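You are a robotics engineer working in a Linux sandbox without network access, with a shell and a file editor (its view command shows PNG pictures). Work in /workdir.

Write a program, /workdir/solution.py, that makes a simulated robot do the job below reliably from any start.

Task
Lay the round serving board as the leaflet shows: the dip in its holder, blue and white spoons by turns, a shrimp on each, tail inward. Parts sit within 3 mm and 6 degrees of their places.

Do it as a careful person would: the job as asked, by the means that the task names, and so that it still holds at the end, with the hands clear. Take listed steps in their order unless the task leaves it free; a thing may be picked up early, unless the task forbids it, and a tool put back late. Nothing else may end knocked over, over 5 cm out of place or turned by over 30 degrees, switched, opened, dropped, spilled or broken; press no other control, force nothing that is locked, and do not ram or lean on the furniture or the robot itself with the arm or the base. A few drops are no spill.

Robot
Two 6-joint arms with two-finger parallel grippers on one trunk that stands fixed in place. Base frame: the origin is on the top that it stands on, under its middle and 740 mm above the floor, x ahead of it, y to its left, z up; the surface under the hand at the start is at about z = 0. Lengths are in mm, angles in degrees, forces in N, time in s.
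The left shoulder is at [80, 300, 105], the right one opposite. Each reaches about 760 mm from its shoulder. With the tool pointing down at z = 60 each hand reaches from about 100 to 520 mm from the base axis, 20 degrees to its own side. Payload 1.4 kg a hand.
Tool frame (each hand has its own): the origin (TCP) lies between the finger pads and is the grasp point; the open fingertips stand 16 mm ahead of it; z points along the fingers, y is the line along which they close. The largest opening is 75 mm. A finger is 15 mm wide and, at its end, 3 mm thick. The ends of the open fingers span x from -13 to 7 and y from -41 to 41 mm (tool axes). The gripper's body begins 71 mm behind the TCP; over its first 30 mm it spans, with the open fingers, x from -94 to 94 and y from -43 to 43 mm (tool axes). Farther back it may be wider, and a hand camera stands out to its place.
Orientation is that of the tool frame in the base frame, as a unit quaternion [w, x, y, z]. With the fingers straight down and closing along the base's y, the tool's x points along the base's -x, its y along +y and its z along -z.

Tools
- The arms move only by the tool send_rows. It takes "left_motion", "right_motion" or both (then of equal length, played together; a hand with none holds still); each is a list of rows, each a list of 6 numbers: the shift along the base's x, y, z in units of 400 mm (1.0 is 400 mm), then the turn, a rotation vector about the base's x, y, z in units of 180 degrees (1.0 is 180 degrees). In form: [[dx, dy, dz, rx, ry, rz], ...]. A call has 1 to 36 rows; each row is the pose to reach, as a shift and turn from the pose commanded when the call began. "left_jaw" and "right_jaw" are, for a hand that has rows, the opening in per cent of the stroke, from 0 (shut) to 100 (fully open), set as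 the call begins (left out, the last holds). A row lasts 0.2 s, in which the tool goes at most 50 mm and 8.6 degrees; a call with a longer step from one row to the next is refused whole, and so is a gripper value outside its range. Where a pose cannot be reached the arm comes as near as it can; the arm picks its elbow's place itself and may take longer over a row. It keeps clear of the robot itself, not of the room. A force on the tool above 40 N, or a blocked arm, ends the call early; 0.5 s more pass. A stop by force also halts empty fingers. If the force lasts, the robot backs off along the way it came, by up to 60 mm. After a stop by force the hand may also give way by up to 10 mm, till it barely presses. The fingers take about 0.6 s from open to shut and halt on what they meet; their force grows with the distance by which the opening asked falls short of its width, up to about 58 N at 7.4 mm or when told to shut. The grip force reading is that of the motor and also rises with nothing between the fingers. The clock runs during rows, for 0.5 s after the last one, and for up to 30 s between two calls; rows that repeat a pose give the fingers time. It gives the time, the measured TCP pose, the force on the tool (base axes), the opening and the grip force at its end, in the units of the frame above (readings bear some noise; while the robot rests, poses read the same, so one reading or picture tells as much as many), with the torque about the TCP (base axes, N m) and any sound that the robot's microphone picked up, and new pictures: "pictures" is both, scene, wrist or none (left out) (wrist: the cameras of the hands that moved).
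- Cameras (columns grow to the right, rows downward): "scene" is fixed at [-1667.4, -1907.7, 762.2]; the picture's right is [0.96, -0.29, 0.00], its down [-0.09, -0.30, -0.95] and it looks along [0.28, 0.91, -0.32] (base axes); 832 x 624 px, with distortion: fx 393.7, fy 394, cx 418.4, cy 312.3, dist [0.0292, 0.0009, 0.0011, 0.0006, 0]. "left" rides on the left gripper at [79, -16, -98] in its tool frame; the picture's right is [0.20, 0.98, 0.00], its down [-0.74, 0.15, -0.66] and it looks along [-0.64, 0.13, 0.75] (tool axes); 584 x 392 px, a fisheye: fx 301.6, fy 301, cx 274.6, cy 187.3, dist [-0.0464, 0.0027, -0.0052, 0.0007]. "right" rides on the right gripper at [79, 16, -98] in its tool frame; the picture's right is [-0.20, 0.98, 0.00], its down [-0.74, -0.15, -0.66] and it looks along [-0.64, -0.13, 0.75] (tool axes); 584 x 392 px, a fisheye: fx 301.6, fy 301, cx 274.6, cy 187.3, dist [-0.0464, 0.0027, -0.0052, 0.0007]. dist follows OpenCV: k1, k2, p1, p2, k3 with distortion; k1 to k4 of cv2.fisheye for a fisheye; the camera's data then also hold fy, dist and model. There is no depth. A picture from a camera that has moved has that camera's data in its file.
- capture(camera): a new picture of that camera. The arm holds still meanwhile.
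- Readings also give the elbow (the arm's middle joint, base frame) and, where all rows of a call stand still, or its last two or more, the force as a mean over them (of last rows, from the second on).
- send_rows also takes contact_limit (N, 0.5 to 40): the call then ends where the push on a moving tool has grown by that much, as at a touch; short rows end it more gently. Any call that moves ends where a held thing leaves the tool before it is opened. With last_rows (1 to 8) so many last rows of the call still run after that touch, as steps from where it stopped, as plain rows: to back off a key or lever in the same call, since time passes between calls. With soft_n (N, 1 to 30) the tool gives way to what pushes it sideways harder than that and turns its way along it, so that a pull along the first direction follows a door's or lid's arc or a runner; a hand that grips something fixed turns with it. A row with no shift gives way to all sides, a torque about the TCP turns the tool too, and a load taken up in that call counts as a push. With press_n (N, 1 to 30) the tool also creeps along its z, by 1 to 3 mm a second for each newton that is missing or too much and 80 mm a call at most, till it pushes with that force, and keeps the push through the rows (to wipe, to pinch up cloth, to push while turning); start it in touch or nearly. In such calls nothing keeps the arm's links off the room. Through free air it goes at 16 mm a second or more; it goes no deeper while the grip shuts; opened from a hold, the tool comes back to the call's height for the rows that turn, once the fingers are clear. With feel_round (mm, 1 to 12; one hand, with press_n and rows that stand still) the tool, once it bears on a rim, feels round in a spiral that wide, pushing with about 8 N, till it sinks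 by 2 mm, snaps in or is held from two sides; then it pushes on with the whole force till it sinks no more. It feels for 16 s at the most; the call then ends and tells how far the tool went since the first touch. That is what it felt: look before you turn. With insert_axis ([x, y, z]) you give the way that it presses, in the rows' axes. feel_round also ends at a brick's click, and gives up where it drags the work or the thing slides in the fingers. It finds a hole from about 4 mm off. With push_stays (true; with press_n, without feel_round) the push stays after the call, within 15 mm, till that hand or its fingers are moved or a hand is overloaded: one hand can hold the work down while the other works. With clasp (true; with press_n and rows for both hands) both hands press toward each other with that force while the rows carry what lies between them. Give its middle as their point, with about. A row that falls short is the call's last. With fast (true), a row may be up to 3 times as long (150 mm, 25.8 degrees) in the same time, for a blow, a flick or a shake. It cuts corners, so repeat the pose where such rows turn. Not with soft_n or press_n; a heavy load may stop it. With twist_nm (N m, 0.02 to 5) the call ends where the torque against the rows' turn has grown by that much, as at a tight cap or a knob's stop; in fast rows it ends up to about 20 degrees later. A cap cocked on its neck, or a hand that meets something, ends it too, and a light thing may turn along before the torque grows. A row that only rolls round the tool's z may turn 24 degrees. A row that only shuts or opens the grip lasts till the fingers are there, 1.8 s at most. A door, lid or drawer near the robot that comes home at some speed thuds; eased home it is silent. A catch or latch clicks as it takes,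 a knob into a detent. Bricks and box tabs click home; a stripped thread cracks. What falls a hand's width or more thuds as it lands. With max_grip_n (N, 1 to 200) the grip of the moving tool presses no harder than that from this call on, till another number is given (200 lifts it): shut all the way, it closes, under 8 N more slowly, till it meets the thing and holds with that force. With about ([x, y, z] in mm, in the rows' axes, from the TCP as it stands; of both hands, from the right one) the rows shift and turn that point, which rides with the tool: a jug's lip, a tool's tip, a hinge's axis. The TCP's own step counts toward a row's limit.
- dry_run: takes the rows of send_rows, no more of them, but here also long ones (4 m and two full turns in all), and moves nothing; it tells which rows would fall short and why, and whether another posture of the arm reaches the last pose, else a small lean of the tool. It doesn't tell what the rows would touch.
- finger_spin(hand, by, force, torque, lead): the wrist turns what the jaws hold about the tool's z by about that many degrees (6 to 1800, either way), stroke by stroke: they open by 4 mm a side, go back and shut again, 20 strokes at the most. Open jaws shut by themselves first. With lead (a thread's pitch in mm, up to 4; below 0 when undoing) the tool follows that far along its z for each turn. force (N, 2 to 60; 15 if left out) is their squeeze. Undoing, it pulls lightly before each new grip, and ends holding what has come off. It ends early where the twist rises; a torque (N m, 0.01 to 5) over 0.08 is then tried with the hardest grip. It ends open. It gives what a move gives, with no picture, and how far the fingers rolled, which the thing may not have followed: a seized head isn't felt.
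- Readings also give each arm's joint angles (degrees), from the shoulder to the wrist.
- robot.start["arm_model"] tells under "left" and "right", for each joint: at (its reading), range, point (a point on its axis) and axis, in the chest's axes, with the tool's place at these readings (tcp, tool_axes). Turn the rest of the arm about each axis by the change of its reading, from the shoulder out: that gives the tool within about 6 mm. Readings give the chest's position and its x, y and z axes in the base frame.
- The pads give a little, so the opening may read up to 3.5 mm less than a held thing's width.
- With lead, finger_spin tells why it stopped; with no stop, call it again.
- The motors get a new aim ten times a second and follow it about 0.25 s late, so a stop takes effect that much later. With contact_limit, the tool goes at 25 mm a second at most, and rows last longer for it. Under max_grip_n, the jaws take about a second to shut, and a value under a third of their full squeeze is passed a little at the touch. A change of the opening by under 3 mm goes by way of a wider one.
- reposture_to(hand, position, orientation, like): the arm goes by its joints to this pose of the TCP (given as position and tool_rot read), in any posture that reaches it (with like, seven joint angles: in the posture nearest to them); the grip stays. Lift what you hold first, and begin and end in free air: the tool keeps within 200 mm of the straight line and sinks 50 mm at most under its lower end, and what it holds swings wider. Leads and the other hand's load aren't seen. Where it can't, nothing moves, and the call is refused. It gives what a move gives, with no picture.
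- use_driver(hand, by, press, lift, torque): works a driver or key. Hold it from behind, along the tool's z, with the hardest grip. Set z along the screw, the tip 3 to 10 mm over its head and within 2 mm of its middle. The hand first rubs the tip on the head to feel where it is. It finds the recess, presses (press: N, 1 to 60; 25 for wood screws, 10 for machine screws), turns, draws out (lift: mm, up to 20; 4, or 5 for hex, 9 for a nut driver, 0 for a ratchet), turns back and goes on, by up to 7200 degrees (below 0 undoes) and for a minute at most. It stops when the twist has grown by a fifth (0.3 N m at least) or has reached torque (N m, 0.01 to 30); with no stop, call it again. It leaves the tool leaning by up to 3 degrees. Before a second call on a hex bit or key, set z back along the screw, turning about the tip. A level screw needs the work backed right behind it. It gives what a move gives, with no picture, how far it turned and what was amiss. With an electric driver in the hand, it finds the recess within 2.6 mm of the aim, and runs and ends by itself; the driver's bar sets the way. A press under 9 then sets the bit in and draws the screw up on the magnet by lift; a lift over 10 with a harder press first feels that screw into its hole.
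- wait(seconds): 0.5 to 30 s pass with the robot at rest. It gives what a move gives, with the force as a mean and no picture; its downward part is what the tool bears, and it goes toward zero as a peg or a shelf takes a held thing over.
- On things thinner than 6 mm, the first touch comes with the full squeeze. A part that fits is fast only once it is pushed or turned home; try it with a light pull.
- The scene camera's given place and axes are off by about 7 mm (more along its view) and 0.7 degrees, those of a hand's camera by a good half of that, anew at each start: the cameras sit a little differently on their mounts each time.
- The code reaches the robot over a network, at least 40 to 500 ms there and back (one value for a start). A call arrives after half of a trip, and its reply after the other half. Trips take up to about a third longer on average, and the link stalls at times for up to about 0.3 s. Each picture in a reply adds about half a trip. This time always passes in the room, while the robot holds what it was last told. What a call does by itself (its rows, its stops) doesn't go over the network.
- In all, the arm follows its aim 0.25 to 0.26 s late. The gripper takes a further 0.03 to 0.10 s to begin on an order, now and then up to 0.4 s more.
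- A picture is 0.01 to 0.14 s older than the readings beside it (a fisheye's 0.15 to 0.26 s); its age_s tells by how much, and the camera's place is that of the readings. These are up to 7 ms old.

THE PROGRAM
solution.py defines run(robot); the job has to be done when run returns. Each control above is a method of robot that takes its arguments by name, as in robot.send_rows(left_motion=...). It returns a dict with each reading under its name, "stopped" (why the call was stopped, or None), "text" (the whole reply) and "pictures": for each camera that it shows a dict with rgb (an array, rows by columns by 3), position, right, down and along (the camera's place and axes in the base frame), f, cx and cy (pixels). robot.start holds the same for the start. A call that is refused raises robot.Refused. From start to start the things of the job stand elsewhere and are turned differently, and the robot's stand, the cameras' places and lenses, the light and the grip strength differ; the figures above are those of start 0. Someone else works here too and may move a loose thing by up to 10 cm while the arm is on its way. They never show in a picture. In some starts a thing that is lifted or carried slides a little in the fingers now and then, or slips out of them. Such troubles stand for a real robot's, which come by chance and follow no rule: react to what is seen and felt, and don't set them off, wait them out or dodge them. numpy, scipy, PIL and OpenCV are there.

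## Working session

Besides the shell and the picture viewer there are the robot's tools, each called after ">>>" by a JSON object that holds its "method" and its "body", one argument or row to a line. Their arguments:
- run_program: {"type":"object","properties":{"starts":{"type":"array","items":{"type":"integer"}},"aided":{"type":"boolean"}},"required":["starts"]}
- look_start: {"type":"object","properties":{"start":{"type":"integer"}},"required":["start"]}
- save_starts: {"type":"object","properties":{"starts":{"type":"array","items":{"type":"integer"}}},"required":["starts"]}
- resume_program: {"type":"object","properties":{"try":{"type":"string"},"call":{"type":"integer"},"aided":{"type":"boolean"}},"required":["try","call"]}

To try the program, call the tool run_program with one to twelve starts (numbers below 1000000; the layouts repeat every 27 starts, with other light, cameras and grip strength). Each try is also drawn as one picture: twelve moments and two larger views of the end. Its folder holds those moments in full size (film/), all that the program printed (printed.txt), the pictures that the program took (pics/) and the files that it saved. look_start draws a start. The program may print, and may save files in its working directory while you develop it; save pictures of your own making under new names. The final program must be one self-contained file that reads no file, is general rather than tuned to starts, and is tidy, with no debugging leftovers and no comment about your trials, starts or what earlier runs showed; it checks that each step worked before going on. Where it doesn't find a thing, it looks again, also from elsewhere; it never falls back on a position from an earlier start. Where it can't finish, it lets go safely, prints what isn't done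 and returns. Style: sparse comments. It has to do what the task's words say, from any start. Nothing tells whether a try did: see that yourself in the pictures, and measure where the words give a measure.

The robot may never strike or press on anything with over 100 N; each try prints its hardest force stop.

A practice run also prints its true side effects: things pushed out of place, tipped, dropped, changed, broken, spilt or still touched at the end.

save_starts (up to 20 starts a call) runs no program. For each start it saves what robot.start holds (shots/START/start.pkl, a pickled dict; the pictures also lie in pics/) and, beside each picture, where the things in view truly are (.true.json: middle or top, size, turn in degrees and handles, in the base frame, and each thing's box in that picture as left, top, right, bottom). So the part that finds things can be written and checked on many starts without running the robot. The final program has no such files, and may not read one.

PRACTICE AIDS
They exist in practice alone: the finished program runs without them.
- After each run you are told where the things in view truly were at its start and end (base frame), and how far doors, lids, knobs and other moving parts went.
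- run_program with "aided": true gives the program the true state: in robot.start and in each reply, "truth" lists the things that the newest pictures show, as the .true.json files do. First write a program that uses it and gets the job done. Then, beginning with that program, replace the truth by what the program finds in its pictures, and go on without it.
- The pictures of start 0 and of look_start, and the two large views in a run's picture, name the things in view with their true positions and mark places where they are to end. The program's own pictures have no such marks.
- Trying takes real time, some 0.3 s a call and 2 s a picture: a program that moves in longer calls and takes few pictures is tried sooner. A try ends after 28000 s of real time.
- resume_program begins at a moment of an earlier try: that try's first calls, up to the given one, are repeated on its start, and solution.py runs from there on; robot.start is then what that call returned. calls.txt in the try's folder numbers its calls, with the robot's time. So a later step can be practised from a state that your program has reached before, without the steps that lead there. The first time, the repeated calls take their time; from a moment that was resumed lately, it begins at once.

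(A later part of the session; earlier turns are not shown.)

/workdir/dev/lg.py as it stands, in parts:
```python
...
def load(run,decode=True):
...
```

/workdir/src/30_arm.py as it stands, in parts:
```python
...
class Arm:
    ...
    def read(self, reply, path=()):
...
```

>>> {"method": "run_program", "body": {
  "starts": [4,16,18,20,23,24,25,26],
  "aided": true
}}

```text
start 4: the program ran to its end; ended at 1021 s after 501 calls; force stops 0; side effects: none; picture: runs/021_start4/film.png
truly, at the start (base frame, mm): round serving board middle [264.0, -376.0, 12.0], turned -93.0 degrees; blue tasting spoon middle [95.0, -127.0, 17.0], turned -34.0 degrees; baked kataifi shrimp middle [250.0, -588.0, 18.0], turned -92.0 degrees; white tasting spoon middle [207.0, 23.0, 17.0], turned 91.0 degrees; baked kataifi shrimp middle [80.0, -775.0, 14.0], turned 121.0 degrees; blue tasting spoon middle [263.0, -123.0, 17.0], turned -89.0 degrees; baked kataifi shrimp middle [291.0, -659.0, 18.0], turned -129.0 degrees; white tasting spoon middle [318.0, 81.0, 17.0], turned 72.0 degrees; baked kataifi shrimp middle [211.0, -710.0, 18.0], turned -32.0 degrees; blue tasting spoon middle [356.0, -125.0, 17.0], turned 81.0 degrees; baked kataifi shrimp middle [338.0, -690.0, 18.0], turned -121.0 degrees; white tasting spoon middle [451.0, 67.0, 17.0], turned -34.0 degrees; baked kataifi shrimp middle [269.0, -798.0, 18.0], turned 145.0 degrees; copper dip holder middle [474.0, -77.0, 14.0], turned 75.0 degrees; pepper dip cup middle [473.0, -642.0, 21.0], turned -145.0 degrees; brass crank middle [367.0, 338.0, 17.0], turned -78.0 degrees
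truly, at the end (base frame, mm): round serving board middle [264.0, -376.0, 12.0], turned -93.0 degrees; blue tasting spoon middle [155.0, -433.0, 34.0], turned -150.0 degrees; baked kataifi shrimp middle [261.0, -461.0, 41.0], turned -94.0 degrees; white tasting spoon middle [256.0, -498.0, 34.0], turned -97.0 degrees; baked kataifi shrimp middle [271.0, -291.0, 41.0], turned 88.0 degrees; blue tasting spoon middle [271.0, -251.0, 34.0], turned 89.0 degrees; baked kataifi shrimp middle [193.0, -329.0, 41.0], turned 148.0 degrees; white tasting spoon middle [375.0, -322.0, 34.0], turned 26.0 degrees; baked kataifi shrimp middle [339.0, -339.0, 41.0], turned 26.0 degrees; blue tasting spoon middle [367.0, -444.0, 34.0], turned -33.0 degrees; baked kataifi shrimp middle [335.0, -422.0, 41.0], turned -33.0 degrees; white tasting spoon middle [161.0, -307.0, 34.0], turned 147.0 degrees; baked kataifi shrimp middle [187.0, -415.0, 41.0], turned -151.0 degrees; copper dip holder middle [263.0, -376.0, 31.0], turned 162.0 degrees; pepper dip cup middle [264.0, -377.0, 49.0], turned -164.0 degrees; aluminium oven tray middle [263.0, -699.0, 6.0], turned -123.0 degrees
real 1259 s, cpu 159 s, 249 pics

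start 16: the program ran to its end; ended at 889 s after 464 calls; force stops 0; side effects: none; picture: runs/021_start16/film.png
truly, at the start (base frame, mm): round serving board middle [313.0, 189.0, 12.0], turned -96.0 degrees; blue tasting spoon middle [127.0, 452.0, 17.0], turned -90.0 degrees; baked kataifi shrimp middle [230.0, -74.0, 18.0], turned -92.0 degrees; white tasting spoon middle [105.0, 667.0, 17.0], turned -179.0 degrees; baked kataifi shrimp middle [214.0, -165.0, 18.0], turned 58.0 degrees; blue tasting spoon middle [220.0, 441.0, 17.0], turned 81.0 degrees; baked kataifi shrimp middle [322.0, -103.0, 18.0], turned -15.0 degrees; white tasting spoon middle [262.0, 655.0, 17.0], turned 62.0 degrees; baked kataifi shrimp middle [276.0, -176.0, 18.0], turned -94.0 degrees; blue tasting spoon middle [414.0, 525.0, 17.0], turned 82.0 degrees; baked kataifi shrimp middle [412.0, -30.0, 14.0], turned -43.0 degrees; white tasting spoon middle [419.0, 724.0, 17.0], turned 130.0 degrees; baked kataifi shrimp middle [486.0, -178.0, 14.0], turned -126.0 degrees; copper dip holder middle [546.0, 549.0, 14.0], turned 46.0 degrees; pepper dip cup middle [101.0, -41.0, 21.0], turned -93.0 degrees; aluminium oven tray middle [283.0, -129.0, 6.0], turned -97.0 degrees
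truly, at the end (base frame, mm): round serving board middle [313.0, 189.0, 12.0], turned -96.0 degrees; blue tasting spoon middle [212.0, 262.0, 34.0], turned 144.0 degrees; baked kataifi shrimp middle [322.0, 273.0, 41.0], turned 85.0 degrees; white tasting spoon middle [199.0, 139.0, 34.0], turned -157.0 degrees; baked kataifi shrimp middle [243.0, 239.0, 41.0], turned 144.0 degrees; blue tasting spoon middle [301.0, 65.0, 34.0], turned -96.0 degrees; baked kataifi shrimp middle [391.0, 222.0, 41.0], turned 21.0 degrees; white tasting spoon middle [326.0, 311.0, 34.0], turned 84.0 degrees; baked kataifi shrimp middle [235.0, 154.0, 41.0], turned -156.0 degrees; blue tasting spoon middle [426.0, 236.0, 34.0], turned 21.0 degrees; baked kataifi shrimp middle [381.0, 139.0, 41.0], turned -37.0 degrees; white tasting spoon middle [412.0, 116.0, 34.0], turned -36.0 degrees; baked kataifi shrimp middle [304.0, 103.0, 41.0], turned -95.0 degrees; copper dip holder middle [312.0, 189.0, 31.0], turned -4.0 degrees; pepper dip cup middle [313.0, 189.0, 49.0], turned -25.0 degrees; spacer sleeve middle [85.0, -585.0, 31.0], turned -90.0 degrees
real 1112 s, cpu 140 s, 230 pics

start 18: the program ran to its end; ended at 2129 s after 1384 calls; force stops 0; side effects: none; picture: runs/021_start18/film.png
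truly, at the start (base frame, mm): round serving board middle [266.0, 271.0, 12.0], turned -178.0 degrees; blue tasting spoon middle [166.0, 543.0, 17.0], turned 91.0 degrees; baked kataifi shrimp middle [282.0, -116.0, 18.0], turned 46.0 degrees; white tasting spoon middle [49.0, 654.0, 17.0], turned -1.0 degrees; baked kataifi shrimp middle [92.0, -104.0, 14.0], turned 90.0 degrees; blue tasting spoon middle [275.0, 498.0, 17.0], turned 68.0 degrees; baked kataifi shrimp middle [287.0, 95.0, 14.0], turned -5.0 degrees; white tasting spoon middle [250.0, 647.0, 17.0], turned 76.0 degrees; baked kataifi shrimp middle [384.0, -181.0, 18.0], turned -72.0 degrees; blue tasting spoon middle [366.0, 485.0, 17.0], turned 93.0 degrees; baked kataifi shrimp middle [422.0, -103.0, 18.0], turned -169.0 degrees; white tasting spoon middle [403.0, 660.0, 17.0], turned -104.0 degrees; baked kataifi shrimp middle [441.0, -165.0, 18.0], turned -78.0 degrees; copper dip holder middle [528.0, 553.0, 14.0], turned -149.0 degrees; pepper dip cup middle [434.0, 79.0, 21.0], turned 173.0 degrees; aluminium oven tray middle [372.0, -136.0, 6.0], turned -75.0 degrees
truly, at the end (base frame, mm): round serving board middle [266.0, 271.0, 12.0], turned -178.0 degrees; blue tasting spoon middle [114.0, 97.0, 17.0], turned -154.0 degrees; white tasting spoon middle [49.0, 654.0, 17.0], turned -1.0 degrees; baked kataifi shrimp middle [92.0, -104.0, 14.0], turned 90.0 degrees; blue tasting spoon middle [323.0, 381.0, 34.0], turned 62.0 degrees; baked kataifi shrimp middle [287.0, 95.0, 14.0], turned -5.0 degrees; white tasting spoon middle [250.0, 647.0, 17.0], turned 76.0 degrees; baked kataifi shrimp middle [384.0, -181.0, 18.0], turned -72.0 degrees; blue tasting spoon middle [333.0, 166.0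, 34.0], turned -58.0 degrees; baked kataifi shrimp middle [422.0, -103.0, 18.0], turned -169.0 degrees; white tasting spoon middle [403.0, 660.0, 17.0], turned -104.0 degrees; baked kataifi shrimp middle [441.0, -165.0, 18.0], turned -78.0 degrees; copper dip holder middle [266.0, 271.0, 31.0], turned -72.0 degrees; pepper dip cup middle [267.0, 271.0, 49.0], turned -33.0 degrees; spacer sleeve middle [85.0, -585.0, 31.0], turned -90.0 degrees; spacer sleeve middle [125.0, -530.0, 31.0], turned -90.0 degrees
Not done: 1 x blue spoon not in place.
Not done: 3 x white spoon not in place.
Not done: 6 x shrimp not in place.
real 2351 s, cpu 203 s, 636 pics

start 20: the program ran to its end; ended at 1232 s after 582 calls; force stops 0; side effects: none; picture: runs/021_start20/film.png
truly, at the start (base frame, mm): round serving board middle [300.0, 221.0, 12.0], turned -93.0 degrees; blue tasting spoon middle [153.0, 448.0, 17.0], turned 45.0 degrees; baked kataifi shrimp middle [201.0, -11.0, 14.0], turned -130.0 degrees; white tasting spoon middle [91.0, 659.0, 17.0], turned -78.0 degrees; baked kataifi shrimp middle [103.0, -44.0, 14.0], turned -70.0 degrees; blue tasting spoon middle [275.0, 478.0, 17.0], turned -69.0 degrees; baked kataifi shrimp middle [366.0, -30.0, 18.0], turned 173.0 degrees; white tasting spoon middle [231.0, 672.0, 17.0], turned 131.0 degrees; baked kataifi shrimp middle [371.0, -147.0, 18.0], turned 109.0 degrees; blue tasting spoon middle [366.0, 478.0, 17.0], turned 79.0 degrees; baked kataifi shrimp middle [431.0, -51.0, 18.0], turned -89.0 degrees; white tasting spoon middle [426.0, 592.0, 17.0], turned -10.0 degrees; baked kataifi shrimp middle [431.0, -147.0, 18.0], turned -94.0 degrees; copper dip holder middle [454.0,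 472.0, 14.0], turned -94.0 degrees; pepper dip cup middle [586.0, -7.0, 21.0], turned -41.0 degrees; aluminium oven tray middle [373.0, -99.0, 6.0], turned -91.0 degrees
truly, at the end (base frame, mm): round serving board middle [300.0, 221.0, 12.0], turned -93.0 degrees; blue tasting spoon middle [296.0, 98.0, 34.0], turned -91.0 degrees; baked kataifi shrimp middle [229.0, 268.0, 41.0], turned 149.0 degrees; white tasting spoon middle [189.0, 163.0, 34.0], turned -152.0 degrees; baked kataifi shrimp middle [376.0, 259.0, 41.0], turned 27.0 degrees; blue tasting spoon middle [196.0, 288.0, 34.0], turned 147.0 degrees; baked kataifi shrimp middle [306.0, 306.0, 41.0], turned 89.0 degrees; white tasting spoon middle [306.0, 345.0, 34.0], turned 90.0 degrees; baked kataifi shrimp middle [297.0, 136.0, 41.0], turned -91.0 degrees; blue tasting spoon middle [410.0, 277.0, 34.0], turned 27.0 degrees; baked kataifi shrimp middle [371.0, 172.0, 41.0], turned -33.0 degrees; white tasting spoon middle [404.0, 153.0, 34.0], turned -35.0 degrees; baked kataifi shrimp middle [225.0, 182.0, 41.0], turned -153.0 degrees; copper dip holder middle [299.0, 220.0, 31.0], turned -156.0 degrees; pepper dip cup middle [299.0, 220.0, 49.0], turned -44.0 degrees; spacer sleeve middle [85.0, -585.0, 31.0], turned -90.0 degrees
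real 1376 s, cpu 154 s, 288 pics

start 23: the program ran to its end; ended at 853 s after 443 calls; force stops 0; side effects: none; picture: runs/021_start23/film.png
truly, at the start (base frame, mm): round serving board middle [318.0, 210.0, 12.0], turned -78.0 degrees; blue tasting spoon middle [109.0, 465.0, 17.0], turned -38.0 degrees; baked kataifi shrimp middle [206.0, -57.0, 18.0], turned 69.0 degrees; white tasting spoon middle [95.0, 682.0, 17.0], turned -76.0 degrees; baked kataifi shrimp middle [263.0, -278.0, 14.0], turned 84.0 degrees; blue tasting spoon middle [278.0, 503.0, 17.0], turned 62.0 degrees; baked kataifi shrimp middle [286.0, -46.0, 18.0], turned -96.0 degrees; white tasting spoon middle [233.0, 658.0, 17.0], turned 114.0 degrees; baked kataifi shrimp middle [281.0, -157.0, 18.0], turned -90.0 degrees; blue tasting spoon middle [387.0, 522.0, 17.0], turned 84.0 degrees; baked kataifi shrimp middle [343.0, -46.0, 18.0], turned -88.0 degrees; white tasting spoon middle [370.0, 658.0, 17.0], turned -10.0 degrees; baked kataifi shrimp middle [492.0, -198.0, 14.0], turned -90.0 degrees; copper dip holder middle [482.0, 558.0, 14.0], turned 120.0 degrees; pepper dip cup middle [515.0, -54.0, 21.0], turned -100.0 degrees; leaflet middle [600.0, 271.0, 133.0], turned -90.0 degrees
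truly, at the end (base frame, mm): round serving board middle [318.0, 210.0, 12.0], turned -78.0 degrees; blue tasting spoon middle [345.0, 89.0, 34.0], turned -77.0 degrees; baked kataifi shrimp middle [236.0, 237.0, 41.0], turned 162.0 degrees; white tasting spoon middle [224.0, 127.0, 34.0], turned -138.0 degrees; baked kataifi shrimp middle [252.0, 154.0, 41.0], turned -137.0 degrees; blue tasting spoon middle [410.0, 293.0, 34.0], turned 42.0 degrees; baked kataifi shrimp middle [397.0, 182.0, 41.0], turned -18.0 degrees; white tasting spoon middle [434.0, 171.0, 34.0], turned -19.0 degrees; baked kataifi shrimp middle [380.0, 265.0, 41.0], turned 41.0 degrees; blue tasting spoon middle [200.0, 248.0, 34.0], turned 162.0 degrees; baked kataifi shrimp middle [300.0, 293.0, 41.0], turned 102.0 degrees; white tasting spoon middle [292.0, 332.0, 34.0], turned 102.0 degrees; baked kataifi shrimp middle [337.0, 127.0, 41.0], turned -78.0 degrees; copper dip holder middle [317.0, 209.0, 31.0], turned 56.0 degrees; pepper dip cup middle [317.0, 208.0, 49.0], turned -59.0 degrees; spacer sleeve middle [85.0, -585.0, 31.0], turned -90.0 degrees
real 979 s, cpu 105 s, 220 pics

start 24: the program ran to its end; ended at 1165 s after 550 calls; force stops 0; side effects: none; picture: runs/021_start24/film.png
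truly, at the start (base frame, mm): round serving board middle [303.0, 252.0, 12.0], turned -87.0 degrees; blue tasting spoon middle [184.0, 460.0, 17.0], turned 14.0 degrees; baked kataifi shrimp middle [214.0, -44.0, 18.0], turned 49.0 degrees; white tasting spoon middle [73.0, 571.0, 17.0], turned -93.0 degrees; baked kataifi shrimp middle [229.0, -277.0, 14.0], turned -7.0 degrees; blue tasting spoon middle [295.0, 491.0, 17.0], turned 85.0 degrees; baked kataifi shrimp middle [286.0, -46.0, 18.0], turned -96.0 degrees; white tasting spoon middle [221.0, 595.0, 17.0], turned 84.0 degrees; baked kataifi shrimp middle [279.0, -157.0, 18.0], turned -63.0 degrees; blue tasting spoon middle [396.0, 485.0, 17.0], turned 108.0 degrees; baked kataifi shrimp middle [343.0, -46.0, 18.0], turned -88.0 degrees; white tasting spoon middle [493.0, 661.0, 17.0], turned 65.0 degrees; baked kataifi shrimp middle [551.0, -57.0, 14.0], turned -13.0 degrees; copper dip holder middle [490.0, 524.0, 14.0], turned -150.0 degrees; pepper dip cup middle [307.0, 56.0, 21.0], turned -6.0 degrees; aluminium oven tray middle [285.0, -95.0, 6.0], turned -90.0 degrees
truly, at the end (base frame, mm): round serving board middle [303.0, 252.0, 12.0], turned -87.0 degrees; blue tasting spoon middle [310.0, 129.0, 34.0], turned -87.0 degrees; baked kataifi shrimp middle [232.0, 206.0, 41.0], turned -146.0 degrees; white tasting spoon middle [200.0, 183.0, 34.0], turned -146.0 degrees; baked kataifi shrimp middle [227.0, 292.0, 41.0], turned 155.0 degrees; blue tasting spoon middle [405.0, 320.0, 34.0], turned 33.0 degrees; baked kataifi shrimp middle [308.0, 169.0, 41.0], turned -88.0 degrees; white tasting spoon middle [296.0, 375.0, 34.0], turned 93.0 degrees; baked kataifi shrimp middle [374.0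, 298.0, 41.0], turned 34.0 degrees; blue tasting spoon middle [193.0, 309.0, 34.0], turned 153.0 degrees; baked kataifi shrimp middle [297.0, 336.0, 41.0], turned 93.0 degrees; white tasting spoon middle [412.0, 197.0, 34.0], turned -27.0 degrees; baked kataifi shrimp middle [380.0, 214.0, 41.0], turned -27.0 degrees; copper dip holder middle [303.0, 251.0, 31.0], turned -176.0 degrees; pepper dip cup middle [303.0, 251.0, 49.0], turned 41.0 degrees; spacer sleeve middle [85.0, -585.0, 31.0], turned -90.0 degrees
real 1518 s, cpu 310 s, 269 pics

start 25: the program ran to its end; ended at 1210 s after 555 calls; force stops 0; side effects: none; picture: runs/021_start25/film.png
truly, at the start (base frame, mm): round serving board middle [275.0, 249.0, 12.0], turned 178.0 degrees; blue tasting spoon middle [103.0, 480.0, 17.0], turned 109.0 degrees; baked kataifi shrimp middle [122.0, -100.0, 14.0], turned -125.0 degrees; white tasting spoon middle [112.0, 624.0, 17.0], turned 35.0 degrees; baked kataifi shrimp middle [188.0, -164.0, 18.0], turned -92.0 degrees; blue tasting spoon middle [219.0, 493.0, 17.0], turned -126.0 degrees; baked kataifi shrimp middle [243.0, -66.0, 18.0], turned -94.0 degrees; white tasting spoon middle [284.0, 675.0, 17.0], turned 101.0 degrees; baked kataifi shrimp middle [244.0, -162.0, 18.0], turned -85.0 degrees; blue tasting spoon middle [329.0, 501.0, 17.0], turned 82.0 degrees; baked kataifi shrimp middle [442.0, 29.0, 14.0], turned -25.0 degrees; white tasting spoon middle [495.0, 650.0, 17.0], turned 115.0 degrees; baked kataifi shrimp middle [303.0, -160.0, 18.0], turned -91.0 degrees; copper dip holder middle [448.0, 501.0, 14.0], turned -164.0 degrees; pepper dip cup middle [409.0, -86.0, 21.0], turned -23.0 degrees; leaflet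 middle [607.0, 196.0, 133.0], turned -90.0 degrees
truly, at the end (base frame, mm): round serving board middle [275.0, 249.0, 12.0], turned 178.0 degrees; blue tasting spoon middle [208.0, 145.0, 34.0], turned -122.0 degrees; baked kataifi shrimp middle [234.0, 324.0, 41.0], turned 118.0 degrees; white tasting spoon middle [332.0, 141.0, 34.0], turned -62.0 degrees; baked kataifi shrimp middle [318.0, 319.0, 41.0], turned 57.0 degrees; baked kataifi shrimp middle [314.0, 175.0, 41.0], turned -62.0 degrees; white tasting spoon middle [339.0, 353.0, 34.0], turned 58.0 degrees; baked kataifi shrimp middle [190.0, 252.0, 41.0], turned 176.0 degrees; blue tasting spoon middle [397.0, 243.0, 34.0], turned -4.0 degrees; baked kataifi shrimp middle [358.0, 245.0, 41.0], turned -2.0 degrees; white tasting spoon middle [153.0, 255.0, 34.0], turned 175.0 degrees; baked kataifi shrimp middle [229.0, 177.0, 41.0], turned -122.0 degrees; copper dip holder middle [275.0, 248.0, 31.0], turned 116.0 degrees; pepper dip cup middle [275.0, 247.0, 49.0], turned -116.0 degrees; spacer sleeve middle [85.0, -585.0, 31.0], turned -90.0 degrees; spacer sleeve middle [125.0, -530.0, 31.0], turned -90.0 degrees
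real 1724 s, cpu 299 s, 273 pics

start 26: the program ran to its end; ended at 1870 s after 931 calls; force stops 0; side effects: none; picture: runs/021_start26/film.png
truly, at the start (base frame, mm): round serving board middle [327.0, 239.0, 12.0], turned -98.0 degrees; blue tasting spoon middle [107.0, 481.0, 17.0], turned 84.0 degrees; baked kataifi shrimp middle [160.0, -1.0, 18.0], turned -89.0 degrees; white tasting spoon middle [103.0, 632.0, 17.0], turned 5.0 degrees; baked kataifi shrimp middle [136.0, -107.0, 18.0], turned -62.0 degrees; blue tasting spoon middle [282.0, 486.0, 17.0], turned 67.0 degrees; baked kataifi shrimp middle [221.0, -6.0, 18.0], turned -100.0 degrees; white tasting spoon middle [248.0, 649.0, 17.0], turned 91.0 degrees; baked kataifi shrimp middle [323.0, -274.0, 14.0], turned 20.0 degrees; blue tasting spoon middle [471.0, 530.0, 17.0], turned 63.0 degrees; baked kataifi shrimp middle [277.0, -10.0, 18.0], turned -92.0 degrees; white tasting spoon middle [499.0, 682.0, 17.0], turned -40.0 degrees; baked kataifi shrimp middle [471.0, -194.0, 14.0], turned 138.0 degrees; copper dip holder middle [582.0, 508.0, 14.0], turned 107.0 degrees; pepper dip cup middle [375.0, -36.0, 21.0], turned -151.0 degrees; aluminium oven tray middle [216.0, -54.0, 6.0], turned -94.0 degrees
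truly, at the end (base frame, mm): round serving board middle [327.0, 239.0, 12.0], turned -98.0 degrees; blue tasting spoon middle [213.0, 192.0, 34.0], turned -159.0 degrees; baked kataifi shrimp middle [249.0, 207.0, 41.0], turned -160.0 degrees; white tasting spoon middle [228.0, 315.0, 34.0], turned 142.0 degrees; baked kataifi shrimp middle [339.0, 323.0, 41.0], turned 81.0 degrees; blue tasting spoon middle [343.0, 361.0, 34.0], turned 82.0 degrees; baked kataifi shrimp middle [393.0, 188.0, 41.0], turned -38.0 degrees; white tasting spoon middle [309.0, 116.0, 34.0], turned -101.0 degrees; baked kataifi shrimp middle [259.0, 290.0, 41.0], turned 142.0 degrees; blue tasting spoon middle [424.0, 164.0, 34.0], turned -38.0 degrees; baked kataifi shrimp middle [405.0, 271.0, 41.0], turned 22.0 degrees; white tasting spoon middle [440.0, 286.0, 34.0], turned 22.0 degrees; baked kataifi shrimp middle [317.0, 154.0, 41.0], turned -99.0 degrees; copper dip holder middle [327.0, 238.0, 31.0], turned 24.0 degrees; pepper dip cup middle [327.0, 238.0, 49.0], turned 21.0 degrees; spacer sleeve middle [85.0, -585.0, 31.0], turned -90.0 degrees
real 2254 s, cpu 374 s, 446 pics
```

```bash
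cd /workdir/dev; cat > ev.py <<'E'
"""end state against the places: ev.py RUN... (aided logs) or ev.py - (compact text on stdin)"""
import sys,re,numpy as np
def wrap(a,p=360): return (a+p/2)%p-p/2
def grade(name,T):
    B=[t for t in T if t[0]=='B'][0];c=np.array(B[1:3]);out=[];worst=[0,0];seats={}
    for k,x,y,z,yaw,*tilt in T:
        p=np.array([x,y])-c
        if k=='B' or np.hypot(*p)>140: continue
        if k in 'hd': d=np.hypot(*p);a=0;dz=z-{'h':31,'d':49}[k];s=0
        else:
            s=round((np.degrees(np.arctan2(p[1],p[0]))-B[4])/60)%6;h=np.radians(B[4]+60*s);r=84 if k=='s' else 123.5
            d=np.hypot(*(p-r*np.array([np.cos(h),np.sin(h)])));a=wrap(yaw-B[4]-60*s);dz=z-(41 if k=='s' else 34)
        a=np.hypot(a,tilt[0] if tilt else 0);d=np.hypot(d,dz);seats.setdefault(k,[]).append(s)
        worst=[max(worst[0],d),max(worst[1],a)];out.append('%s%d:%.1f/%.0f'%(k,s,d,a))
    alt=len({(s+(k=='w'))%2 for k in 'bw' for s in seats.get(k,[])})==1
    print(name,'n=%d'%len(out),'alt' if alt else 'NOT-ALT','worst %.1f mm %.0f deg'%tuple(worst),'|',*sorted(out))
if sys.argv[1]=='-':
    for l in sys.stdin:
        if ':' in l:
            n,r=l.split(':');grade(n,[(e.split()[0],*map(float,e.split()[1:])) for e in r.split(';')])
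else:
    from lg import load
    K={'board':'B','blue tasting':'b','white tasting':'w','shrimp':'s','holder':'h','dip cup':'d'}
    for run in sys.argv[1:]:
        run=run.rstrip('/').split('/')[-1];L=[r for n,k,r in load(run,False) if r.get('pictures')][-4:];T=[]
        for r in L[::-1]:
            for t in r.get('truth') or []:
                k=next((v for w,v in K.items() if w in t['name']),None)
                if k and not any(e[0]==k and np.hypot(e[1]-t['centre'][0],e[2]-t['centre'][1])<10 for e in T): T.append((k,*t['centre'],t['yaw'],t['tilt']))
        grade(run,T)
E
python ev.py ../runs/021_*; cd ..; for r in runs/021_*; do echo == $r; grep -h "TROUBLE\|TAKEN\|put back" $r/notes.txt | sed 's/  */ /g' | cut -c1-120 | head -24; awk '/inspect/ && /fault/ {for(i=1;i<=NF;i++) if($i=="fault" && $(i+1)>.95) print}' $r/notes.txt | sed 's/  */ /g'| cut -c1-170; done
```

```text
021_start16 n=14 alt worst 3.2 mm 3 deg | b0:1.5/0 b2:3.2/3 b4:1.2/0 d0:0.0/0 h0:1.0/0 s0:2.5/1 s1:0.6/1 s2:1.7/3 s3:0.5/1 s4:2.1/0 s5:1.5/0 w1:1.0/0 w3:0.8/0 w5:1.2/1
021_start18 n=5 alt worst 14.3 mm 5 deg | b0:14.3/5 b2:1.6/0 b4:1.4/0 d0:1.0/0 h0:0.0/0
021_start20 n=14 alt worst 3.3 mm 3 deg | b0:2.5/2 b2:0.1/0 b4:0.5/0 d0:1.4/0 h0:1.4/0 s0:1.8/2 s1:3.3/0 s2:1.2/0 s3:2.0/2 s4:1.4/2 s5:0.9/0 w1:0.9/2 w3:0.8/3 w5:2.2/1
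021_start23 n=14 alt worst 3.6 mm 1 deg | b0:1.3/1 b2:0.4/0 b4:0.6/0 d0:2.2/0 h0:1.4/0 s0:1.7/0 s1:2.2/0 s2:1.3/1 s3:1.0/0 s4:2.4/0 s5:3.6/1 w1:1.7/1 w3:1.2/0 w5:2.3/0
021_start24 n=14 alt worst 2.2 mm 2 deg | b0:0.6/0 b2:1.7/0 b4:0.9/0 d0:1.0/0 h0:1.0/0 s0:1.1/1 s1:2.2/0 s2:0.6/1 s3:1.6/0 s4:2.2/2 s5:0.6/1 w1:1.5/0 w3:0.6/0 w5:1.8/1
021_start25 n=14 alt worst 2.2 mm 3 deg | b1:1.7/0 b3:2.2/2 b5:1.4/0 d0:2.0/0 h0:1.0/0 s0:1.1/2 s1:1.7/0 s2:0.5/0 s3:1.4/0 s4:2.0/1 s5:1.8/0 w0:2.2/3 w2:1.4/0 w4:1.6/0
021_start26 n=14 alt worst 2.5 mm 3 deg | b1:1.1/0 b3:1.2/0 b5:0.9/1 d0:1.0/0 h0:1.0/0 s0:2.5/1 s1:0.7/0 s2:0.5/0 s3:0.9/1 s4:1.9/0 s5:0.5/2 w0:1.1/3 w2:1.7/0 w4:1.7/0
021_start4 n=14 alt worst 2.8 mm 4 deg | b1:0.9/0 b3:1.8/2 b5:1.4/3 d0:1.0/0 h0:1.0/0 s0:1.8/1 s1:0.6/0 s2:1.1/1 s3:2.8/1 s4:1.4/1 s5:2.3/2 w0:2.0/4 w2:2.3/1 w4:1.8/0
== runs/021_start16
[157 332s] gauge 42.8 0.69 0.92 TAKEN [ 0.2 0.4 -0.3 -1.8 1.3 -0.3]
== runs/021_start18
[170 356s] gauge 42.8 0.76 0.93 TAKEN [ 0.2 0.4 0.2 1.1 1.3 -0.7]
[209 441s] gauge 42.8 0.13 0.93 TAKEN [-10.3 -0.6 3. -0.5 30.7 1.4]
[209 441s] TROUBLE Astray('the blue spoon has slid in the fingers')
[235 489s] gauge 42.8 0.56 0.96 TAKEN [-2.1 -0.2 -0.8 0.1 6.5 -0.1]
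[249 506s] gauge 42.8 0.8 0.96 TAKEN [-1.2 -0. 0.2 0.1 3.4 0.1]
[265 526s] gauge 42.8 0.78 0.94 TAKEN [-1. -0.1 0. -0.1 3.4 0.5]
[270 532s] TROUBLE Trouble('the blue spoon does not go into its place')
[273 539s] gauge 42.8 0.19 0.96 TAKEN [ 2. 0.6 2.8 4.4 -7.8 0.4]
[313 599s] gauge 42.8 0.61 0.97 TAKEN [-1.5 -0.1 -0.8 -0.1 4.4 -0. ]
[348 643s] TROUBLE Trouble('the blue spoon does not go into its place')
[351 648s] gauge 42.8 0.38 0.97 TAKEN [ 1. 0. 1.9 0.7 -3.8 0.7]
[353 651s] gauge 42.8 0.64 0.97 TAKEN [-1. -0. -1.1 -0.5 4. -0. ]
[388 695s] TROUBLE Trouble('the blue spoon does not go into its place')
[391 701s] gauge 42.8 0.56 0.92 TAKEN [ 1.2 0.4 0.9 2.1 -3.8 0.2]
[412 733s] gauge 42.8 0.6 0.96 TAKEN [-1.9 -0.1 -0.8 -0.1 5.6 0.2]
[447 776s] TROUBLE Trouble('the blue spoon does not go into its place')
[450 783s] gauge 42.8 0.38 0.96 TAKEN [ 1.2 0.4 1.5 2.3 -3.9 0.5]
[471 816s] gauge 42.8 0.6 0.97 TAKEN [-1.4 -0.1 -1. -0.3 4.6 -0. ]
[506 859s] TROUBLE Trouble('the blue spoon does not go into its place')
[509 863s] gauge 42.8 0.39 0.97 TAKEN [ 0.9 -0.1 1.5 0.5 -3.7 0.6]
[511 867s] gauge 42.8 0.65 0.96 TAKEN [-1.4 0. -1. -0.5 4.6 0.1]
[546 910s] TROUBLE Trouble('the blue spoon does not go into its place')
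[549 917s] gauge 42.8 0.36 0.94 TAKEN [ 1.7 0.5 2.1 3. -5.3 0.4]
[570 949s] gauge 42.8 0.64 0.97 TAKEN [-1.7 -0. -0.6 -0.1 5.2 0.3]
== runs/021_start20
[119 302s] gauge 47.9 0.61 0.81 TAKEN [-0.4 -0.4 -0.9 -1.1 1.2 0. ]
[148 367s] gauge 42.8 0.75 0.95 TAKEN [ 0.2 0.5 -1. -1.3 0.4 -0.8]
[533 1126s] TROUBLE Astray('the shrimp is not in the fingers')
[470 993s] inspect white spoon 5 0.95 0.96 free 0.3 1.63 fault 1.2 [-0.4 -0.9 -5.4] | err [-0.2 0.5 0. ] yaw -0.4 true tilt 0 z [17.0, 51.0]
[470 993s] inspect shrimp 5 0.94 0.95 free -0.29 0.83 fault 1.16 [ 0.2 -0.5 -5.2] | err [-0.7 0. 0. ] yaw -0.2 true tilt 0 z [27.0, 56.0]
[470 993s] inspect shrimp 1 0.93 0.92 free 0.05 2.03 fault 1.07 [ 1.1 -2. 2.3] | err [-0.3 -0.1 0. ] yaw -0.7 true tilt 0 z [27.0, 56.0]
== runs/021_start23
[91 218s] gauge 47.4 0.77 0.98 TAKEN [ 0.4 0.2 -1.3 -0.7 1.6 0. ]
[114 266s] TROUBLE Astray('the blue spoon is not where it was')
[157 339s] gauge 42.9 0.72 0.89 TAKEN [ 0.4 0.6 -0.6 -1. -0.1 -0.4]
[441 842s] inspect shrimp 3 0.94 0.92 free -0.64 1.75 fault 0.99 [ 2. -1.2 1.8] | err [ 1. -0.3 0. ] yaw 0.8 true tilt 0 z [27.0, 56.0]
== runs/021_start24
[154 452s] TROUBLE Trouble('stopped in row 8 (left hand): the held thing left the tool; the commanded pose is now the me
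[155 455s] TROUBLE Astray('the blue spoon is not in the fingers')
[186 512s] TROUBLE Trouble('the left arm fell short')
[337 758s] gauge 42.7 0.48 0.65 TAKEN [-1.7 0.5 0.2 1.5 1.5 0.5]
[484 1020s] TROUBLE Astray('the shrimp is not where it was')
== runs/021_start25
[207 548s] gauge 42.7 0.73 0.96 TAKEN [-0.3 -0.5 -0.3 1.5 -0.6 -0.4]
[311 723s] gauge 42.5 0.79 0.95 TAKEN [-0.4 -0.2 1.3 0.2 0.8 -0.5]
[349 792s] gauge 42.7 0.82 0.97 TAKEN [-0.1 0.1 1.6 0.2 -1.2 0. ]
[355 801s] gauge 42.7 0.75 0.97 TAKEN [-1.1 -0.1 -0.2 0.3 3.1 -0.1]
[359 806s] gauge 42.7 0.63 0.97 TAKEN [-1.3 -0.1 0.1 0.1 3.6 0. ]
[337 768s] inspect white spoon 2 0.76 0.92 free 4.03 9.02 fault 1.4 [ 5. -0.8 -0.8] | err [ 0.1 0.2 -0.5] yaw 0.5 true tilt 10 z [14.0, 70.0]
== runs/021_start26
[77 326s] TROUBLE Trouble('the left arm is too short')
[99 374s] gauge 56.5 0.65 0.85 TAKEN [-1. 1.8 0.4 1.2 1.1 0. ]
[175 504s] TROUBLE Astray('the blue spoon is not where it was')
[219 594s] gauge 42.9 0.75 0.92 TAKEN [ 0.2 0. 1. 0.6 1.3 -0. ]
[256 642s] TROUBLE Trouble('the blue spoon does not go into its place')
[296 695s] TROUBLE Trouble('the blue spoon does not go into its place')
[336 747s] TROUBLE Trouble('the blue spoon does not go into its place')
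[393 858s] gauge 42.9 0.75 0.97 TAKEN [-0.4 0. 1.8 -0.4 -0.7 -0.1]
[438 943s] gauge 41.5 0.03 0.63 TAKEN [ 0.6 0.1 -3.8 -1.8 1.5 3.4]
[442 951s] gauge 41.5 0.69 0.9 TAKEN [-0.7 1.9 0.2 7.3 2.8 1.1]
[545 1118s] gauge 26.1 0.51 0.85 TAKEN [-0.1 -0.2 -1. 1. -2.3 0.5]
[664 1338s] gauge 25.5 0.65 0.81 TAKEN [ 0.3 0.1 -0.7 -0.2 0.4 1.4]
[836 1669s] TROUBLE Trouble('the fingers do not get to the shrimp')
[847 1692s] TROUBLE Astray('the shrimp is not where it was')
[860 1722s] TROUBLE Astray('the shrimp is not where it was')
[871 1745s] TROUBLE Astray('the shrimp is not where it was')
[884 1772s] TROUBLE Astray('the shrimp is not where it was')
[897 1800s] TROUBLE Astray('the shrimp is not where it was')
[681 1374s] inspect shrimp 1 0.89 0.93 free 0.25 10.58 fault 1.96 [-1.1 -2. -8.8] | err [ 0.7 -0.7 -1. ] yaw -1.8 true tilt 10 z [25.0, 59.0]
[681 1374s] inspect shrimp 4 0.88 0.88 free -0.15 0.98 fault 1.07 [ 2.1 1.3 -2.5] | err [-0.4 0.5 0. ] yaw -0.5 true tilt 0 z [27.0, 56.0]
[743 1492s] inspect blue spoon 1 0.87 0.86 free -1.22 0.81 fault 1.15 [-0.7 -0.3 -5.2] | err [ 1.1 -0.7 0. ] yaw -0.2 true tilt 0 z [17.0, 51.0]
[743 1492s] inspect shrimp 1 0.85 0.95 free -0.26 17.23 fault 1.4 [-0.9 0.3 -1. ] | err [ 1.1 -1.6 -0.9] yaw -1.2 true tilt 22 z [24.0, 60.0]
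[743 1492s] inspect shrimp 4 0.84 0.84 free -0.56 0.45 fault 0.99 [ 1.8 1.7 -0.3] | err [-0.4 -0.2 0. ] yaw 0.7 true tilt 0 z [27.0, 56.0]
[816 1638s] inspect shrimp 1 0.75 0.85 free -1.98 22.7 fault 1.4 [ 1.5 -0.1 -0.7] | err [ 1. -0.3 -2.4] yaw -1.4 true tilt 36 z [21.0, 61.0]
== runs/021_start4
[112 268s] gauge 47.5 0.78 0.97 TAKEN [-0.8 0.7 -1.3 1.3 1.7 0. ]
[165 375s] gauge 42.6 0.42 0.93 TAKEN [-0.7 0.4 -1.2 2.1 1.3 -4.3]
[184 408s] TROUBLE Trouble('stopped in row 8 (right hand): the held thing left the tool; the commanded pose is now the m
[185 410s] TROUBLE Astray('the blue spoon is not in the fingers')
[267 571s] gauge 42.6 0.55 0.74 TAKEN [ 0.1 -0.1 0.9 -0.3 0.4 0.8]
[448 917s] gauge 25.2 0.44 0.59 TAKEN [-0.2 -0.2 -1.5 0. -0.8 -0.6]
```

```bash
cd /workdir; ls . start0 start0/pics shots/0 shots/0/pics; python - <<'E'
import json,glob
for f in sorted(glob.glob('start0/pics/*.json'))[:2]: print(f,open(f).read()[:600])
d=json.load(open(glob.glob('shots/0/pics/*left*.true.json')[0]));print(d.keys())
seen=set()
for t in d['things']:
    if t['name'] not in seen: print(t)
    seen.add(t['name'])
E
```

```text
.:
dev
old
pics
runs
shots
solution.py
src
start0
view

shots/0:
pics
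start.pkl

shots/0/pics:
000_left.json
000_left.png
000_left.true.json
000_right.json
000_right.png
000_right.true.json
000_scene.json
000_scene.png
000_scene.true.json

start0:
pics

start0/pics:
000_left.json
000_left.png
000_right.json
000_right.png
000_scene.json
000_scene.png
start0/pics/000_left.json {"position": [319.6, 280.0, 211.9], "right": [-0.2067, 0.9784, -0.0038], "down": [0.749, 0.1608, 0.6429], "along": [0.6296, 0.1299, -0.766], "f": 301.6, "cx": 274.6, "cy": 187.3, "fy": 301.0, "dist": [-0.0464, 0.0027, -0.0052, 0.0007], "model": "fisheye", "age_s": 0.188}
start0/pics/000_right.json {"position": [320.7, -279.7, 220.2], "right": [0.2075, 0.9782, -0.0037], "down": [0.7611, -0.1591, 0.6289], "along": [0.6145, -0.1334, -0.7776], "f": 301.6, "cx": 274.6, "cy": 187.3, "fy": 301.0, "dist": [-0.0464, 0.0027, -0.0052, 0.0007], "model": "fisheye", "age_s": 0.232}
dict_keys(['time_s', 'things'])
{'name': 'round serving board', 'centre': [237.0, -57.0, 12.0], 'size': [270.0, 270.0, 23.0], 'yaw': -82.0, 'tilt': 0, 'foot_top_z': [0.0, 23.0], 'box': [-27, -80, 67, 59]}
{'name': 'blue tasting spoon', 'centre': [164.0, 173.0, 17.0], 'size': [118.0, 44.0, 34.0], 'yaw': 151.0, 'tilt': 0, 'foot_top_z': [0.0, 34.0]}
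{'name': 'baked kataifi shrimp', 'centre': [216.0, -312.0, 18.0], 'size': [73.0, 27.0, 29.0], 'yaw': -82.0, 'tilt': 0, 'foot_top_z': [4.0, 33.0]}
{'name': 'white tasting spoon', 'centre': [185.0, 345.0, 17.0], 'size': [118.0, 44.0, 34.0], 'yaw': -95.0, 'tilt': 0, 'foot_top_z': [0.0, 34.0], 'box': [410, -111, 480, -73]}
{'name': 'copper dip holder', 'centre': [445.0, 160.0, 14.0], 'size': [57.0, 57.0, 28.0], 'yaw': -90.0, 'tilt': 0, 'foot_top_z': [0.0, 28.0], 'box': [71, 88, 143, 165]}
{'name': 'pepper dip cup', 'centre': [436.0, -187.0, 21.0], 'size': [48.0, 48.0, 41.0], 'yaw': -168.0, 'tilt': 0, 'foot_top_z': [0.0, 41.0]}
{'name': 'aluminium oven tray', 'centre': [278.0, -358.0, 6.0], 'size': [215.0, 200.0, 12.0], 'yaw': -87.0, 'tilt': 0, 'foot_top_z': [0.0, 12.0]}
```

View /workdir/runs/021_start23/film.png

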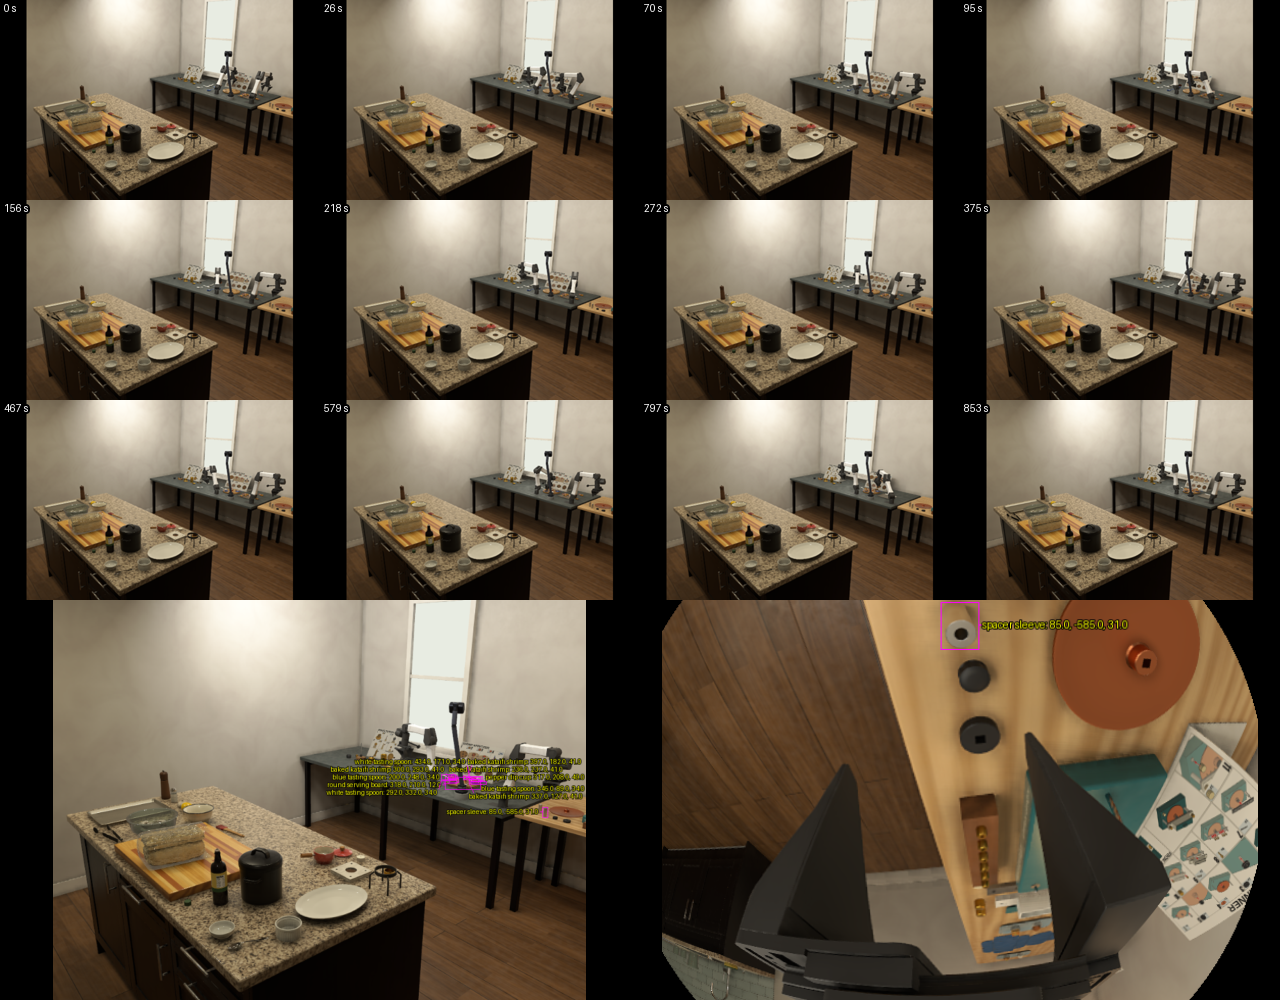

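View /workdir/start0/pics/000_right.png

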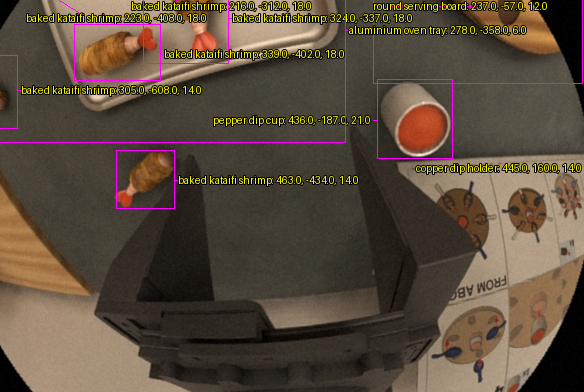

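```bash
cd /workdir; ls view pics | head -60; head -c 700 dev/leaf.py; ls runs | head -40 | tr '\n' ' '
```

```text
pics:

view:
lay1.png
lay2.png
m.png
from base import *;from util import *
L=pickle.load(open('../runs/005_start0/log.pkl','rb'))
cs={2:(232/.9,69/.9),3:((755-526)/.9,33/.9),5:(234/.9,(386-353)/.9),4:((1275-1052)/.9,13/.9)}
ims=[]
for i,c in cs.items():
    pic=L[i][1]['pictures']['right'];C=Cam(pic);v=C.ray(c)
    a=rad(-4);n=rz(a)@np.array([-0.81,0,0.59]);e1=rz(a)@np.array([0,-1,0.]);e2=np.cross(e1,n)
    X0=C.p+v*((np.array([602,10,133])-C.p)@n)/(v@n)
    g=np.linspace(-45,45,750);X=X0+g[None,:,None]*e1+g[:,None,None]*e2
    uv=C.proj(X).astype(np.float32)
    ims.append(np.clip(cv2.remap(pic['rgb'],uv[...,0],uv[...,1],cv2.INTER_LANCZOS4)*1.7,0,255).astype(np.uint8))
im=L[9][1]['pictures']['right']['rgb'][30:210,160:400]
d=p002_start1 004_start0 005_start0 006_start10 006_start2 006_start3 007_start10 008_start9 009_start22 010_start10 011_start27 011_start28 011_start29 011_start30 011_start31 011_start32 011_start33 011_start34 011_start35 011_start36 011_start37 011_start38 012_start39 012_start40 012_start46 012_start53 013_start11 014_start3 014_start6 015_start0 015_start10 015_start31 015_start38 016_start3 016_start7 016_start8 017_start0 017_start3 017_start7 017_start8 
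```

```bash
cd /workdir/dev; cat leaf.py | tail -5; ls -la ../runs/005_start0 ../runs/006_start10 ../runs/007_start10 | head -30; python leaf.py
```

```text
    uv=C.proj(X).astype(np.float32)
    ims.append(np.clip(cv2.remap(pic['rgb'],uv[...,0],uv[...,1],cv2.INTER_LANCZOS4)*1.7,0,255).astype(np.uint8))
im=L[9][1]['pictures']['right']['rgb'][30:210,160:400]
d=pickle.load(open('../shots/3/start.pkl','rb'))['pictures']['left']['rgb'][0:110,80:320]
mont(ims[:2]+[cv2.resize(im,None,fx=3.1,fy=3.1,interpolation=cv2.INTER_CUBIC),cv2.resize(d,None,fx=3.1,fy=3.1,interpolation=cv2.INTER_CUBIC)],2)
../runs/005_start0:
total 11192
drwxr-xr-x  4 agent agent     4096 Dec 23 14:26 .
drwxr-xr-x 63 agent agent     4096 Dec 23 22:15 ..
-rw-r--r--  1 agent agent      285 Jan  1  1970 calls.txt
drwxr-xr-x  2 agent agent     4096 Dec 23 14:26 film
-rw-r--r--  1 agent agent  1052110 Jan  1  1970 film.png
-rw-r--r--  1 agent agent 10376605 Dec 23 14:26 log.pkl
drwxr-xr-x  2 agent agent     4096 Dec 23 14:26 pics
-rw-r--r--  1 agent agent     2017 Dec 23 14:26 printed.txt
-rw-r--r--  1 agent agent     3804 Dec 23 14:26 solution.py

../runs/006_start10:
total 51324
drwxr-xr-x  4 agent agent     4096 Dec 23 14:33 .
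drwxr-xr-x 63 agent agent     4096 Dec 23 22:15 ..
-rw-r--r--  1 agent agent     1516 Jan  1  1970 calls.txt
drwxr-xr-x  2 agent agent     4096 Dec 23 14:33 film
-rw-r--r--  1 agent agent  1161271 Jan  1  1970 film.png
-rw-r--r--  1 agent agent 51362628 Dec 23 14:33 log.pkl
drwxr-xr-x  2 agent agent     4096 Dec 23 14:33 pics
-rw-r--r--  1 agent agent        0 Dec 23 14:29 printed.txt
-rw-r--r--  1 agent agent     6018 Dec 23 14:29 solution.py

../runs/007_start10:
total 29684
drwxr-xr-x  4 agent agent     4096 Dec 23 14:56 .
drwxr-xr-x 63 agent agent     4096 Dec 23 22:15 ..
-rw-r--r--  1 agent agent      980 Jan  1  1970 calls.txt
drwxr-xr-x  2 agent agent     4096 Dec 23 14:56 film
```

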